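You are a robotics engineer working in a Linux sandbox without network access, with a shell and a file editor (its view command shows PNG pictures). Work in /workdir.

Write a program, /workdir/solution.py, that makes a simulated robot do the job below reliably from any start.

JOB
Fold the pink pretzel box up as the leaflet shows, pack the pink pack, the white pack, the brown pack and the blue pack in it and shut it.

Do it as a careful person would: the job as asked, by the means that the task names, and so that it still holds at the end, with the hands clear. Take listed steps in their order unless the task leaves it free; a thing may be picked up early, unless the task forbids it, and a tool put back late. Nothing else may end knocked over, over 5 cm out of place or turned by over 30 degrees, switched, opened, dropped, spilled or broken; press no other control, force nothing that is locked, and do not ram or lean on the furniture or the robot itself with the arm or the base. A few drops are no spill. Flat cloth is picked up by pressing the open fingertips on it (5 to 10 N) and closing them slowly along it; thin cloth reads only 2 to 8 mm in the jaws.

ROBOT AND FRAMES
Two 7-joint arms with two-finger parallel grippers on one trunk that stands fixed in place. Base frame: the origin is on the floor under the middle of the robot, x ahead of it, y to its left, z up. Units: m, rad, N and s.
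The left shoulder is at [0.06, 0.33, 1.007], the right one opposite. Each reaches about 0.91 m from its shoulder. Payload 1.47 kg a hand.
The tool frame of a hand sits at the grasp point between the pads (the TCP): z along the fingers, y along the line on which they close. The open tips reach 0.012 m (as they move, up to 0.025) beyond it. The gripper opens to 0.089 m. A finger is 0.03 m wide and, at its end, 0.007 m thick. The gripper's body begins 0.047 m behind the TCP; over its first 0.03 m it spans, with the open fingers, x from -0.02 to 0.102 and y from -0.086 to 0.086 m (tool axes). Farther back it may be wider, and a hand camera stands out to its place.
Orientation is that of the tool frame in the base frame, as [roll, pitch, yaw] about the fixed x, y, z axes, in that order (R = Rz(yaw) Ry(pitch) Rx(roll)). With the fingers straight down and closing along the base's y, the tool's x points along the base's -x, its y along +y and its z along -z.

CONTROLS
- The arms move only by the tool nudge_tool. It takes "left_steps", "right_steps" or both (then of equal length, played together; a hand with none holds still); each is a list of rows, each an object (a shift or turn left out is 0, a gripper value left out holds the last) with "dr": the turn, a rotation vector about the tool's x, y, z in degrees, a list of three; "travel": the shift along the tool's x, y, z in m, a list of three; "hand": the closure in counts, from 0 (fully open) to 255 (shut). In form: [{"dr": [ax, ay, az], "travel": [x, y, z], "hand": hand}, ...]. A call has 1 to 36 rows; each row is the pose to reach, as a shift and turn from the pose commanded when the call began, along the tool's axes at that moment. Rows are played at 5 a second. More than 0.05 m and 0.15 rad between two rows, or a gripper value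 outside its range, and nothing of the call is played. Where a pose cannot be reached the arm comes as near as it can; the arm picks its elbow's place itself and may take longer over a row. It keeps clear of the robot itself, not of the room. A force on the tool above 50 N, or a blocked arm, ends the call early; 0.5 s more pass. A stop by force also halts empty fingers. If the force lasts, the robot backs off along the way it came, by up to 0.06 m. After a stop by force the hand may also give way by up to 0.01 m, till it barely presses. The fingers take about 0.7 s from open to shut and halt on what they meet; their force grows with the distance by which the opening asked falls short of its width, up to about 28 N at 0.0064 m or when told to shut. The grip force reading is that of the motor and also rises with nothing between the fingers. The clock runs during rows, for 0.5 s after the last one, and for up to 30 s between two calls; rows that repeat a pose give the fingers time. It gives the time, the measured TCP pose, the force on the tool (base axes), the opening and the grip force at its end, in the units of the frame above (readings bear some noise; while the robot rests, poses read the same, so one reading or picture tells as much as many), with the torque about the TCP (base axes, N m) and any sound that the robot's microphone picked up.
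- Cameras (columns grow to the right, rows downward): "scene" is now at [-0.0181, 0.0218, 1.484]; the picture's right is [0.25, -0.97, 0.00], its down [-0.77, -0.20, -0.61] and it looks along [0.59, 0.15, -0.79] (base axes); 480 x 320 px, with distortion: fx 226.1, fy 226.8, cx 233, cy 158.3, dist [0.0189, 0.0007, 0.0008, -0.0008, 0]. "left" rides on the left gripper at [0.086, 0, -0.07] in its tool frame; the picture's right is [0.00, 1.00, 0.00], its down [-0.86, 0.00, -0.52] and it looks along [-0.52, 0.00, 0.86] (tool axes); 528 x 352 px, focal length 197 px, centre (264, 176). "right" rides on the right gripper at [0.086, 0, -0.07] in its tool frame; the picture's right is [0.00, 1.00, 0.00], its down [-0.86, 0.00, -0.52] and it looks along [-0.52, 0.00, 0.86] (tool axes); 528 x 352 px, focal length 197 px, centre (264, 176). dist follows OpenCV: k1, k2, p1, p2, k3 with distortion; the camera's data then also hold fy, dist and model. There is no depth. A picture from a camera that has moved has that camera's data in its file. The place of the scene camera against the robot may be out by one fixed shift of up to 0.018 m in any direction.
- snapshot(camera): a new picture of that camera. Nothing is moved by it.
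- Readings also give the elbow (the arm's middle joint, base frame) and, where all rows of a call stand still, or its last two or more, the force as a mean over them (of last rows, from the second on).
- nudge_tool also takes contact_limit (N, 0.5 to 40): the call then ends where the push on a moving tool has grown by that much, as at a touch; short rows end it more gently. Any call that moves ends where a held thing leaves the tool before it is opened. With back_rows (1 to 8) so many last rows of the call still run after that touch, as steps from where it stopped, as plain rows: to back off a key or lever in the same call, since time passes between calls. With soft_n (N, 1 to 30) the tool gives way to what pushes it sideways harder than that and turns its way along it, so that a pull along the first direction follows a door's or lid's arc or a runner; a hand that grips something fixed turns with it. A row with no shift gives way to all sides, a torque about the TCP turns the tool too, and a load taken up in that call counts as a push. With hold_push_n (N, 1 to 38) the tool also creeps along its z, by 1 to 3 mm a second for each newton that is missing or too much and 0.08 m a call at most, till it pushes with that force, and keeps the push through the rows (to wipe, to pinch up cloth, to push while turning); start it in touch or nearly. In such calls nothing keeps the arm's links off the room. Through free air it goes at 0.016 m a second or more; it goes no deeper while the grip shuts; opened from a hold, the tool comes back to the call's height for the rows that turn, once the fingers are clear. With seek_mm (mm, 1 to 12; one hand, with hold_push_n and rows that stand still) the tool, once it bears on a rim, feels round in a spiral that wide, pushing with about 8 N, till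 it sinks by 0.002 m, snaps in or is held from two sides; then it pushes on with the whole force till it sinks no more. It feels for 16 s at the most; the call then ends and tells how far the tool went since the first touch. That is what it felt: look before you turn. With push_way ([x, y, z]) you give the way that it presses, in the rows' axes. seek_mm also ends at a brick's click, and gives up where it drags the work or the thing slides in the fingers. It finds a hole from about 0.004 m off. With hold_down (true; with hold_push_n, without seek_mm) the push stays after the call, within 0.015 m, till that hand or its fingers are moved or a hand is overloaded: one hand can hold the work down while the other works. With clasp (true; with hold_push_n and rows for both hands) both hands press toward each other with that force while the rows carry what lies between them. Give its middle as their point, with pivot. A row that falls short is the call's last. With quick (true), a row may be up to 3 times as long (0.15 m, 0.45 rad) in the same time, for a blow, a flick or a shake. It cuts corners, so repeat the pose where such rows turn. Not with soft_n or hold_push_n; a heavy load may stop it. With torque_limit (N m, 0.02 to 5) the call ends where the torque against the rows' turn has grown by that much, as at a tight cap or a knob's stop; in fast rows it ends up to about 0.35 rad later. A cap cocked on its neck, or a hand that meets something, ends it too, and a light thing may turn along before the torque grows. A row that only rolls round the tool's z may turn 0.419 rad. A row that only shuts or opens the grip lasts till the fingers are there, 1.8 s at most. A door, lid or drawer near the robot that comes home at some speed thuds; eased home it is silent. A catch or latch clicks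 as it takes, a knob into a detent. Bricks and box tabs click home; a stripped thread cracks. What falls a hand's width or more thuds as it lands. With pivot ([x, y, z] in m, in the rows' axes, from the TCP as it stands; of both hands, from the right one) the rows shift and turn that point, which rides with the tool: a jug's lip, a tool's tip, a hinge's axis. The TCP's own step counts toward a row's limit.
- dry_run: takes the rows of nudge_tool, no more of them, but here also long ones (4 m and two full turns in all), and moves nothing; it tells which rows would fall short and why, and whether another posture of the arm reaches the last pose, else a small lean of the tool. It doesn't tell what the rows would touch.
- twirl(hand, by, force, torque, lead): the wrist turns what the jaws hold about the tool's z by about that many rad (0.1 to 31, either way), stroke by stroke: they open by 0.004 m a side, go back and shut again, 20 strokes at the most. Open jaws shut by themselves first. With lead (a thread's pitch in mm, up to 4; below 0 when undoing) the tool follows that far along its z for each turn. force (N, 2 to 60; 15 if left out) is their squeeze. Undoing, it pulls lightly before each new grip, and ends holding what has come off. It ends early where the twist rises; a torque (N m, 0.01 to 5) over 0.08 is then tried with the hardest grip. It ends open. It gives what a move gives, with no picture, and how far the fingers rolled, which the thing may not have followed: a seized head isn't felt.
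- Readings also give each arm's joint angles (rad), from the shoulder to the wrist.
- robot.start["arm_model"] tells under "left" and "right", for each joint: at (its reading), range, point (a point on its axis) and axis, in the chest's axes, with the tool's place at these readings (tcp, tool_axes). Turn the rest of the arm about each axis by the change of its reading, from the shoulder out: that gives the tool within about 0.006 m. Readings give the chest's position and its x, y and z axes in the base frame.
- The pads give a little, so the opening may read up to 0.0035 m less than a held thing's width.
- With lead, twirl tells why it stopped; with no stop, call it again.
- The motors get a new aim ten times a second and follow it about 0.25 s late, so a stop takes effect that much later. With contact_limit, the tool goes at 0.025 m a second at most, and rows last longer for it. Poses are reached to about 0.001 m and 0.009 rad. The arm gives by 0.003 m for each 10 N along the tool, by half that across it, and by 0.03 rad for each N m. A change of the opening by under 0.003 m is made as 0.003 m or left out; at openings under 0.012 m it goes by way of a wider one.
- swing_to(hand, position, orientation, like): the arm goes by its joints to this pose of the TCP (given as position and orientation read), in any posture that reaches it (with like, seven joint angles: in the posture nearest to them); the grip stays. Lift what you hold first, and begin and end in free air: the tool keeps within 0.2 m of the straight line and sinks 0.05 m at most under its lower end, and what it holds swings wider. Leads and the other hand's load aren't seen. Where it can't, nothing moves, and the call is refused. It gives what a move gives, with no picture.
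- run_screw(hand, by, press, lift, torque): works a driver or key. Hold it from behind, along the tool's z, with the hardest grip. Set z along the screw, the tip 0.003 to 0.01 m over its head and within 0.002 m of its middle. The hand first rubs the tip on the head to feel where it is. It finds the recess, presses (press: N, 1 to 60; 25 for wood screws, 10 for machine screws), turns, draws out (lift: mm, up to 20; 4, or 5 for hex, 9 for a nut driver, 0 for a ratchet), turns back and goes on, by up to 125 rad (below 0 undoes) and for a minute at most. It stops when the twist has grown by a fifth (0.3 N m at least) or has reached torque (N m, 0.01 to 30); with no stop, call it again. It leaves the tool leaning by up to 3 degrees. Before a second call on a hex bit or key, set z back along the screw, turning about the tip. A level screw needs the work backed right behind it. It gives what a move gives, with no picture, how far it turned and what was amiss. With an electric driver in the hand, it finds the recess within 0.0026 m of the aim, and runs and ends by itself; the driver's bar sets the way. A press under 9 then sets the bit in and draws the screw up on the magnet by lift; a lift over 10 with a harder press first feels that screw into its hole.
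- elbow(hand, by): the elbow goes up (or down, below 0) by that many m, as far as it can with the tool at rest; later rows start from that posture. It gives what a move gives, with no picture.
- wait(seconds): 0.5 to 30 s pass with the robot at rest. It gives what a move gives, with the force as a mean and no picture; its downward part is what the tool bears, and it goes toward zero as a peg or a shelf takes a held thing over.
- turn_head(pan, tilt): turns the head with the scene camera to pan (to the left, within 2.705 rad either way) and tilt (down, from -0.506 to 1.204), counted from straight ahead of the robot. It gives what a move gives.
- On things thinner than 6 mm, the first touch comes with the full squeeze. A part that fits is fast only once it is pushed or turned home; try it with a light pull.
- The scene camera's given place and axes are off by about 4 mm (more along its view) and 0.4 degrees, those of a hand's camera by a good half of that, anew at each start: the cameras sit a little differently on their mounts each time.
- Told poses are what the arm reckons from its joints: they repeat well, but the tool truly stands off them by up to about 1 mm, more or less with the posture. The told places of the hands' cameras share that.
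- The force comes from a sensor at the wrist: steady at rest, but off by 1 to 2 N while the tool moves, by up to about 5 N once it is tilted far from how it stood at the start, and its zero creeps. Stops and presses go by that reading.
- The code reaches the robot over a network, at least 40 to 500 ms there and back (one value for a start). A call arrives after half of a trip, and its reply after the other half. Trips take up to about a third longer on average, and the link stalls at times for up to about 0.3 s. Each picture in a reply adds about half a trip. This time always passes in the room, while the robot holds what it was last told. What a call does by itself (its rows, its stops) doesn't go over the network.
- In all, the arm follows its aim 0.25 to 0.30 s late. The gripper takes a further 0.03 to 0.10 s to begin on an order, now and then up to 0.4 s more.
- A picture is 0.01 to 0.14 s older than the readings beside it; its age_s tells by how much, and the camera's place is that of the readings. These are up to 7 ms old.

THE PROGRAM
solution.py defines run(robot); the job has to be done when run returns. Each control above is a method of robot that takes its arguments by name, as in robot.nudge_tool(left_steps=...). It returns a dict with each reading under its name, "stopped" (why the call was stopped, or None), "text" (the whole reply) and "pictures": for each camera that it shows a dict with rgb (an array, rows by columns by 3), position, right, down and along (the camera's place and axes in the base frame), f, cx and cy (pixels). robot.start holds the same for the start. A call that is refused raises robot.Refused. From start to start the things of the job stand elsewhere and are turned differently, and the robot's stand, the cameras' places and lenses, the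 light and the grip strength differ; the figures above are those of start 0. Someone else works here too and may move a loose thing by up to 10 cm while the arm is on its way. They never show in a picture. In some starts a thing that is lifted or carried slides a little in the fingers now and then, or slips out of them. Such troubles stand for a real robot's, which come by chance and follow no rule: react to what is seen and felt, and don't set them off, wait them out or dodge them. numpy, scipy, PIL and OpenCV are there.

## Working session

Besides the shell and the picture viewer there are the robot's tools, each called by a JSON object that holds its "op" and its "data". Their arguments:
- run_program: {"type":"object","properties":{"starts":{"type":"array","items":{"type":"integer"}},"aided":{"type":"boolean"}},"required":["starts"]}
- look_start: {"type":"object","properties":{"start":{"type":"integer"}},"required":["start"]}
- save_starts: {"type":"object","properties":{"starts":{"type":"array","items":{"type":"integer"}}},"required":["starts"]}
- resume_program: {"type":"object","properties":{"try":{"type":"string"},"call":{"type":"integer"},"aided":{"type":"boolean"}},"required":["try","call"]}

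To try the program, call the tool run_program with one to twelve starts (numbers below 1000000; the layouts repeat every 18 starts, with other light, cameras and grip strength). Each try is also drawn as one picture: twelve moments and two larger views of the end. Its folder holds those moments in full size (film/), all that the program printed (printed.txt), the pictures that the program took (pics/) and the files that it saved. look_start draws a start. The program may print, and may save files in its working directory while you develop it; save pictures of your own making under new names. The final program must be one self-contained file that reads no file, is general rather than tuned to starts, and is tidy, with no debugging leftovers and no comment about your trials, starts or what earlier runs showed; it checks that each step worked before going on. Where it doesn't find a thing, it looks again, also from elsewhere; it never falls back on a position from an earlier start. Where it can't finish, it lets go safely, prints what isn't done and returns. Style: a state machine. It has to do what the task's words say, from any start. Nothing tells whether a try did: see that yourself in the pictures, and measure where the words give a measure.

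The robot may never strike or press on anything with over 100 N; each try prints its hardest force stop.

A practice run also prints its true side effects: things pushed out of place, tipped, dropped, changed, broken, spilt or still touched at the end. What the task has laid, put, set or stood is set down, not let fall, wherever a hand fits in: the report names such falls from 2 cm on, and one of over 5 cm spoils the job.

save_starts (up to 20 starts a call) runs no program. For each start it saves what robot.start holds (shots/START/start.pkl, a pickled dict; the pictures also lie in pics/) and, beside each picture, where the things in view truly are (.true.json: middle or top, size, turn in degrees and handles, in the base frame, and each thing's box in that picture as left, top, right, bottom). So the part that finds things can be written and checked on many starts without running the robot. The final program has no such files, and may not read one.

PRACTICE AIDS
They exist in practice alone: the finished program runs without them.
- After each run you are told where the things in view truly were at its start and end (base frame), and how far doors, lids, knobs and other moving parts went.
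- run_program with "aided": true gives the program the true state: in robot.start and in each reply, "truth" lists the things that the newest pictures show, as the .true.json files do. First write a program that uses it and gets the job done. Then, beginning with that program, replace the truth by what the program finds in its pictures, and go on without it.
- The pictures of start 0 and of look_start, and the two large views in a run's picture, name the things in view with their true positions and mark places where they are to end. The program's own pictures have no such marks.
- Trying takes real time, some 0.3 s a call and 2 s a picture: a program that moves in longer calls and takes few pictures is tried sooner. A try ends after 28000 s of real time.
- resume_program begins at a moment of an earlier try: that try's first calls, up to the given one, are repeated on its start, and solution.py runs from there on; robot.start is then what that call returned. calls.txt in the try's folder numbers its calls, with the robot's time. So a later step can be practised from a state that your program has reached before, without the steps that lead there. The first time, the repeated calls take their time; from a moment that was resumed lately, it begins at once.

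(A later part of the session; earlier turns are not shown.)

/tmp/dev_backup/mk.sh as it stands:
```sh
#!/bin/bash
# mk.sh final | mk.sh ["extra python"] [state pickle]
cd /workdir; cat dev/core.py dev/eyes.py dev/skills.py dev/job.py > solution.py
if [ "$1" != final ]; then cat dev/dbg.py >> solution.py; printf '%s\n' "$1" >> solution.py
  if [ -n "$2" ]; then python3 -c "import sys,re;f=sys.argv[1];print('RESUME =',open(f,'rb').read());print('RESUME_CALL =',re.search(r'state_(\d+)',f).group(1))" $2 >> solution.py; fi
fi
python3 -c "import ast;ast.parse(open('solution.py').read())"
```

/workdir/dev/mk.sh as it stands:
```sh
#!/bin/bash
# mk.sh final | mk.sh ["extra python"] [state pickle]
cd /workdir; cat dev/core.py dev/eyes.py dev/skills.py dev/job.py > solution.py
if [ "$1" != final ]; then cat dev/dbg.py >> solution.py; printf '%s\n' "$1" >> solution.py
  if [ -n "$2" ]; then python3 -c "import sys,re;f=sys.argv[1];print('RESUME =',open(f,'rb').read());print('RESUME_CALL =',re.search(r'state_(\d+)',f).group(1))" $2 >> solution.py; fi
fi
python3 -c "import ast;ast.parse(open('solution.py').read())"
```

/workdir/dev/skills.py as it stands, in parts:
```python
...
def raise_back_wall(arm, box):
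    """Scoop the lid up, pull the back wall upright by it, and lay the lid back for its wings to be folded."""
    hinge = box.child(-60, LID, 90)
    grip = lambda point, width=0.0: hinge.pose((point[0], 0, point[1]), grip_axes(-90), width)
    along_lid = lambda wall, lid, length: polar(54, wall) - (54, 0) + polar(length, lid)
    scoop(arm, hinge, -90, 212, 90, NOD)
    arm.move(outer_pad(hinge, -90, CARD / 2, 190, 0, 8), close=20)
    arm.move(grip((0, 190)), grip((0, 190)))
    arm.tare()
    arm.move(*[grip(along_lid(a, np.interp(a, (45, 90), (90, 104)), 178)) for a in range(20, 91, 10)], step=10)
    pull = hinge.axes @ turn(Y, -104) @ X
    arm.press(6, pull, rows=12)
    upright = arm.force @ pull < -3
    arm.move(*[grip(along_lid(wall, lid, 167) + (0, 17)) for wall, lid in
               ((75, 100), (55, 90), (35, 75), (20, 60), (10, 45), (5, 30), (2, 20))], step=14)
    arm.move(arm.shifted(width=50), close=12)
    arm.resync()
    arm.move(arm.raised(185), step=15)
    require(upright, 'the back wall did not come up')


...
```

```bash
cd /workdir && sed -i 's/upright = arm.force @ pull < -3$/upright = arm.force @ pull < -2/' dev/skills.py && dev/mk.sh final && awk 'length>120' solution.py | wc -l && grep -n -i "truth\|pickle\|open(\|debug\|imwrite\|start [0-9]" solution.py; grep -n "print(" solution.py; wc solution.py; cp solution.py dev/bak2/solution_100.py; cat dev/eyes.py
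```

```text
0
583:def footprint(pack, margin):
1117:                print(f'{state.__name__}: {reason}')
1120:        print('Not done: ' + ', '.join(STEPS[step] for step in self.todo) + '.' if self.todo else 'Done.')
1137:                    print(f'letting go: {reason}')
1280:        others = [footprint(place, 12) for other, place in self.packs.items() if other != name]
1345:                   key=lambda side: self.table.bare[on_map([footprint(side, 15)])].mean())
1366:        self.table.bare |= on_map([footprint(place, 8)])
1393:            if grip.lean or (np.any(busy & on_map([footprint(place, 0)])) and not self.in_the_box(place)):
 1569  8974 74277 solution.py


# ---------------------------------------------------------------- the box

def mirrored(half):
    return half + [(-u, v) for u, v in reversed(half)]


def blank_panels():
    """name: (parent, a point of the hinge, the way the panel runs from it, outline), on the flat blank.

    u runs from the near side to the far side and v from the front wall to the lid.
    """
    panels = {
        'floor': (None, (0, 0), (0, 1), mirrored([(SIDE, -WALL), (SIDE, WALL)])),
        'front wall': ('floor', (0, -WALL), (0, -1), mirrored([(83, -WALL), (83, -141.1)])),
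        'wall top': ('front wall', (0, -141.1), (0, -1), mirrored([(81, -141.1), (81, -145.8)])),
        'inner wall': ('wall top', (0, -145.8), (0, -1), mirrored([(81, -145.8), (78.5, -196.8), (63, -196.8),
                                                                  (60, -199.3), (31, -199.3), (28, -196.8)])),
        'back wall': ('floor', (0, WALL), (0, 1), mirrored([(83, WALL), (83, LID)])),
        'lid': ('back wall', (0, LID), (0, 1), mirrored([(WING, LID), (WING, FLAP)])),
        'flap': ('lid', (0, FLAP), (0, 1), mirrored([(74.5, FLAP), (64.5, 353.5)]))}
    for side, s in SIDES.items():
        panels[side + ' side'] = ('floor', (s * SIDE, 0), (s, 0),
                                  [(s * SIDE, -EAR), (s * 137.1, -EAR), (s * 137.1, EAR), (s * SIDE, EAR)])
        for end, e in ENDS.items():
            ear = [(85, EAR), (135.6, EAR), (135.6, 124), (126, 143.5), (85, 143.5)]
            panels[f'{side} {end} ear'] = (side + ' side', (0, e * EAR), (0, e), [(s * u, e * v) for u, v in ear])
        wing = [(WING, 146.5), (91, 150), (103, 160), (114, 175), (126, 197.5), (126, 285), (WING, 303)]
        panels[side + ' wing'] = ('lid', (s * WING, 0), (s, 0), [(s * u, v) for u, v in wing])
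    return panels


PANELS = blank_panels()


class Box(Frame):
    """The box as it is believed to be: the middle of its floor, and the angle of every fold."""

    def __init__(self, x, y, yaw, angles=None):
        super().__init__(x, y, yaw)
        self.angles = {**dict.fromkeys(PANELS, 0.0), **(angles or {})}
        self.agreement = 0.0     # the share of its outline that the pictures it was fitted to bear out

    @property
    def lid_is_up(self):
        return self.angles['back wall'] + self.angles['lid'] > 45

    def at(self, place):
        return Box(place.x, place.y, place.yaw, self.angles)

    def folded(self, angles):
        return Box(self.x, self.y, self.yaw, {**self.angles, **angles})

    def faces(self, eye=np.zeros(3)):
        """name: (corners of the panel's face that is seen from `eye`, {fold that carries it: (axis, pivot)})."""
        placed, faces = {None: (self.axes, self.origin + Z * CARD / 2, {})}, {}
        for name, (parent, hinge, way, outline) in PANELS.items():
            R, t, folds = placed[parent]
            pivot, axis = np.array([*hinge, 0.0]), np.array([way[1], -way[0], 0.0])
            folds = {**folds, name: (R @ axis, t + R @ pivot)}
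            R = R @ turn(axis, self.angles[name])
            t = folds[name][1] - R @ pivot
            face = math.copysign(CARD / 2, (eye - t) @ R[:, 2])
            placed[name], faces[name] = (R, t, folds), (np.array([(u, v, face) for u, v in outline]) @ R.T + t, folds)
        return faces


# ---------------------------------------------------------------- pictures

def ramp(values, low, high):
    return np.clip((values - low) / (high - low), 0, 1)


def sample(image, pixels, outside=0.0):
    pixels = np.asarray(pixels, np.float32)
    return cv2.remap(image, pixels[..., 0], pixels[..., 1], cv2.INTER_LINEAR, borderValue=(outside,) * 3)


def table_grid(xs, ys, z):
    return np.stack(np.broadcast_arrays(np.asarray(xs, float)[:, None], np.asarray(ys, float), TABLE + z), -1)


def filled(shape, polygons):
    mask = np.zeros(shape, np.float32)
    for polygon in polygons:
        cv2.fillPoly(mask, [np.round(np.clip(polygon, -4000, 4000) * 16).astype(np.int32)], 1.0, shift=4)
    return mask


class Sight:
    """A picture of a hand camera. `mount` is that camera's error: a shift in mm and a turn in degrees."""

    def __init__(self, picture, mount):
        rgb, self.f = np.asarray(picture['rgb'], np.float32), picture['f']
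        self.centre = np.array([picture['cx'], picture['cy']]) - 0.5
        if 'dist' in picture:
            lens = lambda fy: np.array([[self.f, 0, self.centre[0]], [0, fy, self.centre[1]], [0, 0, 1]])
            rgb = cv2.undistort(rgb, lens(picture['fy']), np.array(picture['dist']), None, lens(self.f))
        self.told_eye = np.array(picture['position']) * 1000
        self.told_axes = np.array([picture[axis] for axis in ('right', 'down', 'along')]).T
        self.mount, self.shape = mount, rgb.shape[:2]
        self.rose = rgb @ np.float32([1, -2, 1])
        self.logs = np.log(cv2.GaussianBlur(rgb, (0, 0), 0.6) + 8)
        self.contrast = np.sqrt(sum(cv2.Sobel(self.logs, -1, *order) ** 2 for order in ((1, 0), (0, 1))).mean(2)) / 8
        light, red, blue = self.logs[..., 1], *(self.logs[..., i] - self.logs[..., 1] for i in (0, 2))
        woody = (red > 0.03) & (blue < -0.2) & (light > 4)
        wood = [np.median(part[woody]) for part in (light, red, blue)] if woody.sum() > 3000 else (5.0, 0.19, -0.34)
        self.tint = np.dstack([light - wood[0], red - wood[1], blue - wood[2]]).astype(np.float32)
        _, red, blue = cv2.split(self.tint)
        self.pink = ramp(red + blue, 0.30, 0.40) * ramp(red, -0.04, 0.02) * ramp(light, 3.7, 4.0)
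        self.wood = ramp(blue, 0.21, 0.13) * ramp(red, -0.18, -0.12) * ramp(light, 3.6, 3.9)
        self.card_odds = 1.3 * self.pink - 0.7 * self.wood - 0.3

    @property
    def eye(self):
        return self.told_eye + self.told_axes @ self.mount[:3]

    @property
    def axes(self):
        return self.told_axes @ turn(self.mount[3:], 1)

    def project(self, points):
        local = (points - self.eye) @ self.axes
        return self.f * local[..., :2] / np.maximum(local[..., 2:], 5.0) + self.centre

    def plan(self, image, grid, outside=0.0):
        return sample(image, self.project(grid), outside)

    def silhouette(self, box):
        return filled(self.shape, [self.project(corners) for corners, _ in box.faces(self.eye).values()])


# ---------------------------------------------------------------- finding the box

BLOOM = 0.45                     # pixels by which the card looks larger than it is
MOUNT_PLAY = [0.7, 0.7, 0.8, 0.08, 0.08, 0.08]                   # kept small, as the marks of one picture err together


def search_box(box, sights):
    """The place on the whole table at which the box covers the most pink and the least wood."""
    cell, half = 6.0, 64
    xs, ys = np.arange(100, 1000, cell), np.arange(-600, 900, cell)
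    best = (-np.inf, box)
    plans = [sight.plan(sight.card_odds, table_grid(xs, ys, 0)) for sight in sights]
    for yaw in np.arange(-90, 90, 4.0):
        guess, score = box.at(Frame(box.x, box.y, yaw)), 0
        for sight, plan in zip(sights, plans):
            rays = [corners - sight.eye for corners, _ in guess.faces().values()]
            shadows = [sight.eye + ray * (TABLE - sight.eye[2]) / np.minimum(ray[:, 2:], -20) for ray in rays]
            kernel = filled((2 * half + 1,) * 2, [(s - guess.origin)[:, 1::-1] / cell + half for s in shadows])
            score = score + cv2.filter2D(plan, -1, kernel, borderType=cv2.BORDER_CONSTANT)
        i, j = np.unravel_index(np.argmax(score), score.shape)
        best = max(best, (score[i, j], box.at(Frame(xs[i], ys[j], yaw))), key=lambda pair: pair[0])
    return best[1]


def outline_marks(box, sight, reach):
    """Points of the box's silhouette, and how far out, in pixels, the picture shows its edge at each.

    Gives the points, their outward normals, those offsets, the folds that carry each point and the
    number of points at which the picture plainly disagrees. Panels seen edge-on show no pink and are left out.
    """
    points, ways, carriers, edge_on = [], [], [], []
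    for corners, folds in box.faces(sight.eye).values():
        normal, view = np.cross(*(corners[1:3] - corners[0])), sight.eye - corners.mean(0)
        if abs(normal @ view) < 0.2 * np.linalg.norm(normal) * np.linalg.norm(view):
            edge_on.append(sight.project(corners))
        for start, end in zip(corners, np.roll(corners, -1, 0)):
            count = int(np.linalg.norm(end - start) / 7)
            points += [start + (end - start) * (k + 1) / (count + 1) for k in range(count)]
            ways += [(end - start) / np.linalg.norm(end - start)] * count
            carriers += [folds] * count
    points = np.array(points)
    pixels = sight.project(points)
    normals = (sight.project(points + ways) - pixels)[:, ::-1] * (1, -1)
    normals /= np.linalg.norm(normals, axis=1, keepdims=True) + 1e-9
    across = lambda image, steps: sample(image, pixels[:, None] + normals[:, None] * np.array(steps)[:, None])
    covered = across(sight.silhouette(box), (-4, -2, 2, 4)) @ (1, 1, -1, -1)
    normals *= np.sign(covered)[:, None]
    usable = (np.abs(covered) > 1.7) & np.all((pixels > 6) & (pixels < np.array(sight.shape[::-1]) - 7), axis=1)
    usable &= across(filled(sight.shape, edge_on), (-4, -2, 0, 2)).sum(1) < 0.1
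    steps = np.arange(-reach - 3, reach + 3.1, 0.5)
    drop = cv2.filter2D(across(sight.rose, steps), -1, np.float32([[1, 2, 2, 1.5, 0, -1.5, -2, -2, -1]]) / 6.5)
    pink, wood = across(sight.pink, steps), across(sight.wood, steps)
    peak = 6 + np.argmax((drop * np.roll(pink, 5, 1) * (1 - np.roll(pink, -5, 1)))[:, 6:-6], axis=1)
    rows = np.arange(len(points))
    near = peak[:, None] + np.arange(-3, 4)
    weights = np.maximum(drop[rows[:, None], near] - 0.6 * drop[rows, peak, None], 1e-6)
    offsets = (steps[near] * weights).sum(1) / weights.sum(1) - BLOOM
    found = usable & (drop[rows, peak] > 15) & (pink[rows, peak - 5] > 0.5) & (pink[rows, peak + 5] < 0.5)
    wrong = usable & ~found & ((wood[:, :4].mean(1) > 0.5) | (pink[:, -4:].mean(1) > 0.5))
    return points[found], normals[found], offsets[found], [carriers[i] for i in rows[found]], wrong.sum()


def fit_box(box, sights, loose=(), doubt=20.0, mounts=()):
    """Fit the box's place, known to about `doubt`, and its `loose` folds to the edges in the pictures.

    The cameras' `mounts`, if given, are fitted as well. Gives None if the pictures don't agree.
    """
    spread = np.array([doubt, doubt, doubt / 3] + [8] * len(loose) + MOUNT_PLAY * len(mounts))
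    state = prior = np.concatenate([[box.x, box.y, box.yaw], [box.angles[name] for name in loose], *mounts])
    for reach in (14, 9, 5, 3, 3):
        slopes, offsets, wrong = [], [], 0
        for sight in sights:
            points, normals, offset, carriers, disagree = outline_marks(box, sight, reach)
            if len(points) < 3:
                continue
            spin = lambda axis, pivot, p=points: np.cross(axis, p - pivot) * math.pi / 180
            motions = [X + 0 * points, Y + 0 * points, spin(Z, box.origin)]
            for name in loose:
                carried = np.array([name in folds for folds in carriers])
                hinge = carriers[carried.argmax()].get(name)
                motions.append(spin(*hinge) * carried[:, None] if hinge else 0 * points)
            for mount in mounts:
                own = sight.axes.T * (mount is sight.mount)
                motions += [0 * points - axis for axis in own] + [-spin(axis, sight.eye) for axis in own]
            slopes.append(((sight.project(points + motions) - sight.project(points)) * normals).sum(-1).T)
            offsets.append(offset)
            wrong += disagree
        if not slopes:
            return None
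        slopes, offsets = np.vstack(slopes), np.concatenate(offsets)
        change = np.zeros(len(state))
        for scale in (reach, reach / 2, reach / 4, 0.8):
            weighted = slopes.T / (1 + ((offsets - slopes @ change) / scale) ** 2)
            change = np.linalg.solve(weighted @ slopes + np.diag(spread ** -2.0),
                                     weighted @ offsets + (prior - state) / spread ** 2)
        state = state + change
        box = Box(*state[:3], {**box.angles, **dict(zip(loose, state[3:]))})
        for mount, values in zip(mounts, state[3 + len(loose):].reshape(-1, 6)):
            mount[:] = values
    agree = np.sum(np.abs(offsets - slopes @ change) < 1.5)
    box.agreement = agree / (len(offsets) + wrong + 8)
    return box if box.agreement >= 0.66 and agree >= 20 else None


def read_folds(box, sights, *names):
    """The box with these folds at the angles whose silhouette suits the pictures best."""
    def score(option):
        fit = sum(np.vdot(sight.silhouette(option), sight.card_odds) for sight in sights)
        return fit - sum(abs(option.angles[name] - box.angles[name]) for name in names)
    choices = product(np.arange(0.0, 101, 2 + 2 * len(names)), repeat=len(names))
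    return max((box.folded(dict(zip(names, angles))) for angles in choices), key=score)


# ---------------------------------------------------------------- finding the table

CELL = 5.0
MAP_X, MAP_Y = np.arange(200, 950, CELL), np.arange(-850, 850, CELL)


def on_map(polygons):
    return filled((len(MAP_X), len(MAP_Y)), [(p[:, 1::-1] - (MAP_Y[0], MAP_X[0])) / CELL for p in polygons]) > 0


def share_under(marked, yaw, half_length, half_width):
    """For every place on the map, the share of marked cells under a rectangle that lies there."""
    outline = rectangle(Frame(0, 0, yaw), (-half_length, half_length), (-half_width, half_width))
    kernel = filled((49, 49), [outline[:, 1::-1] / CELL + 24])
    return cv2.filter2D(marked.astype(np.float32), -1, kernel / kernel.sum())


def rectangle(frame, us, vs):
    return frame.world([(us[0], vs[0], 0), (us[1], vs[0], 0), (us[1], vs[1], 0), (us[0], vs[1], 0)])


def footprint(pack, margin):
    return rectangle(pack, *[(-size / 2 - margin, size / 2 + margin) for size in PACK[:2]])


class Table:
    """The wooden top: its front edge (x), its left end (y) and a map of where it is bare."""

    def __init__(self, sights):
        wood = lambda xs, ys: np.max([sight.plan(sight.wood, table_grid(xs, ys, 0)) for sight in sights], axis=0)
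        xs = np.arange(180.0, 620)
        self.edge = self.steepest(xs, wood(xs, np.arange(-400, 400, 4)).mean(1), 'front edge')
        ys = np.arange(900.0, 200, -1)
        self.left_end = self.steepest(ys, wood(self.edge + np.arange(10, 320, 4), ys).mean(0), 'left end')
        self.bare = wood(MAP_X, MAP_Y) > 0.4

    @staticmethod
    def steepest(places, profile, what):
        rise = np.convolve(profile, np.r_[np.ones(6), 0, -np.ones(6)] / 6, 'valid')
        require(rise.max() > 0.15, f"the table's {what} was not found")
        return float(places[6 + rise.argmax()])


# ---------------------------------------------------------------- finding the packs

BANDS = {'pink': (-0.05, 0.23, 0.38), 'white': (0.33, -0.15, 0.25),          # against the wood: log brightness,
         'brown': (-0.80, 0.06, 0.23), 'blue': (0.10, -0.51, 0.48)}          # log red/green and log blue/green
# A pack's top face: its width, its height and the doubt that it earns. The pack lies flat, tilted, on another, on edge.
TOPS = (PACK[1], PACK[2], 0.0), (PACK[1], 33.0, 0.1), (PACK[1], 43.0, 0.17), (PACK[2], PACK[1], 0.2)
LIKELY, CERTAIN = 0.85, 1.15     # scores of something that looks like a pack


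class Pack(Frame):
    """A pack as it was seen: its place, and which of the TOPS it showed."""

    def __init__(self, x, y, yaw, top):
        super().__init__(x, y, yaw)
        self.top, self.lies_flat = top, top == TOPS[0]


def pack_kernels(yaw, cell, width):
    """Weights over the top of a pack at this heading: for edges that run across it, and for edges of any kind."""
    reach = np.arange(-int(52 / cell), int(52 / cell) + 1) * cell
    along, across, _ = np.abs(np.moveaxis((table_grid(reach, reach, 0) - Z * TABLE) @ turn(Z, yaw), -1, 0))
    out, between_sides = np.maximum(along - PACK[0] / 2, across - width / 2), ramp(width / 2 - across, 1, 4)
    bell = lambda distance, blur: np.exp(-0.5 * (distance / max(blur, cell / 2)) ** 2)
    sides, ends, band_edges, band, contents, around = (np.float32(k / k.sum()) for k in (
        bell(across - width / 2, 1.2) * ramp(along, 37, 34), bell(along - PACK[0] / 2, 1.2) * between_sides,
        bell(along - 5, 1.0) * between_sides, ramp(along, 2.8, 1.8) * between_sides,
        ramp(out, -4, -8) * ramp(along, 7, 10), bell(out - 7, 3)))
    return 0.4 * ends + 0.7 * band_edges - 0.8 * sides, 0.9 * contents - 0.5 * band - 0.4 * around


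def pack_scores(sight, xs, ys, yaws, top):
    """How well a pack with that top suits the picture, for every heading and every place on the grid."""
    grid = table_grid(xs, ys, top[1])
    colours, contrast = sight.plan(sight.logs, grid), sight.plan(sight.contrast, grid)
    slope = cv2.Sobel(colours, -1, 0, 1) + 1j * cv2.Sobel(colours, -1, 1, 0)
    grain = np.tanh(contrast / 0.03) * (slope ** 2).sum(2) / ((abs(slope) ** 2).sum(2) + 1e-6)
    for yaw in yaws:
        plans = np.float32((grain * np.exp(-2j * math.radians(yaw))).real), np.tanh(contrast / 0.05)
        yield sum(cv2.filter2D(plan, -1, kernel, borderType=cv2.BORDER_CONSTANT)
                  for plan, kernel in zip(plans, pack_kernels(yaw, xs[1] - xs[0], top[0]))) - top[2]


def spot_packs(sight, xs, ys, yaws, tops=TOPS[:1]):
    """Everything on that grid that looks like a pack, best first: (score, colour, pack)."""
    scores = np.array([list(pack_scores(sight, xs, ys, yaws, top)) for top in tops])
    best, spots = scores.max((0, 1)), []
    while best.max() > LIKELY:
        i, j = np.unravel_index(best.argmax(), best.shape)
        kind, k = np.unravel_index(scores[..., i, j].argmax(), scores.shape[:2])
        pack, (width, height, _) = Pack(xs[i], ys[j], yaws[k], tops[kind]), tops[kind]
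        band = pack.world([[(0, share * width, height) for share in np.linspace(-0.4, 0.4, 11)]])
        tint = np.median(sight.plan(sight.tint, band)[0], axis=0)
        spots += [(float(best[i, j]), name, pack) for name, colour in BANDS.items()
                  if np.linalg.norm((tint - colour) * (0.25, 1, 1)) < 0.15]
        best[np.hypot(xs[:, None] - xs[i], ys - ys[j]) < 42] = 0
    return spots


def find_packs(sights, table):
    """colour: (score, pack), for the packs that these pictures show on the table."""
    xs, ys = np.arange(table.edge - 30, table.edge + 520, 2.5), np.arange(-800, table.left_end, 2.5)
    spots = [spot for sight in sights for spot in spot_packs(sight, xs, ys, np.arange(0.0, 180, 10))]
    return {name: (score, pack) for score, name, pack in sorted(spots, key=lambda spot: spot[0])}


def refine_pack(sight, name, place):
    """The exact place of the pack of that colour, which was last seen at `place`; None if it is not in view."""
    def best_spot(around, reach, cell, yaws, tops):
        steps = np.arange(-reach - 40, reach + 41, cell)
        spots = spot_packs(sight, around.x + steps, around.y + steps, around.yaw + yaws, tops)
        return next((pack for _, colour, pack in spots if colour == name), None)
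    rough = best_spot(place, 130, 2.0, np.arange(-90.0, 90, 10), TOPS)
    return rough and (best_spot(rough, 12, 1.0, np.arange(-8.0, 9, 2), [rough.top]) or rough)
```

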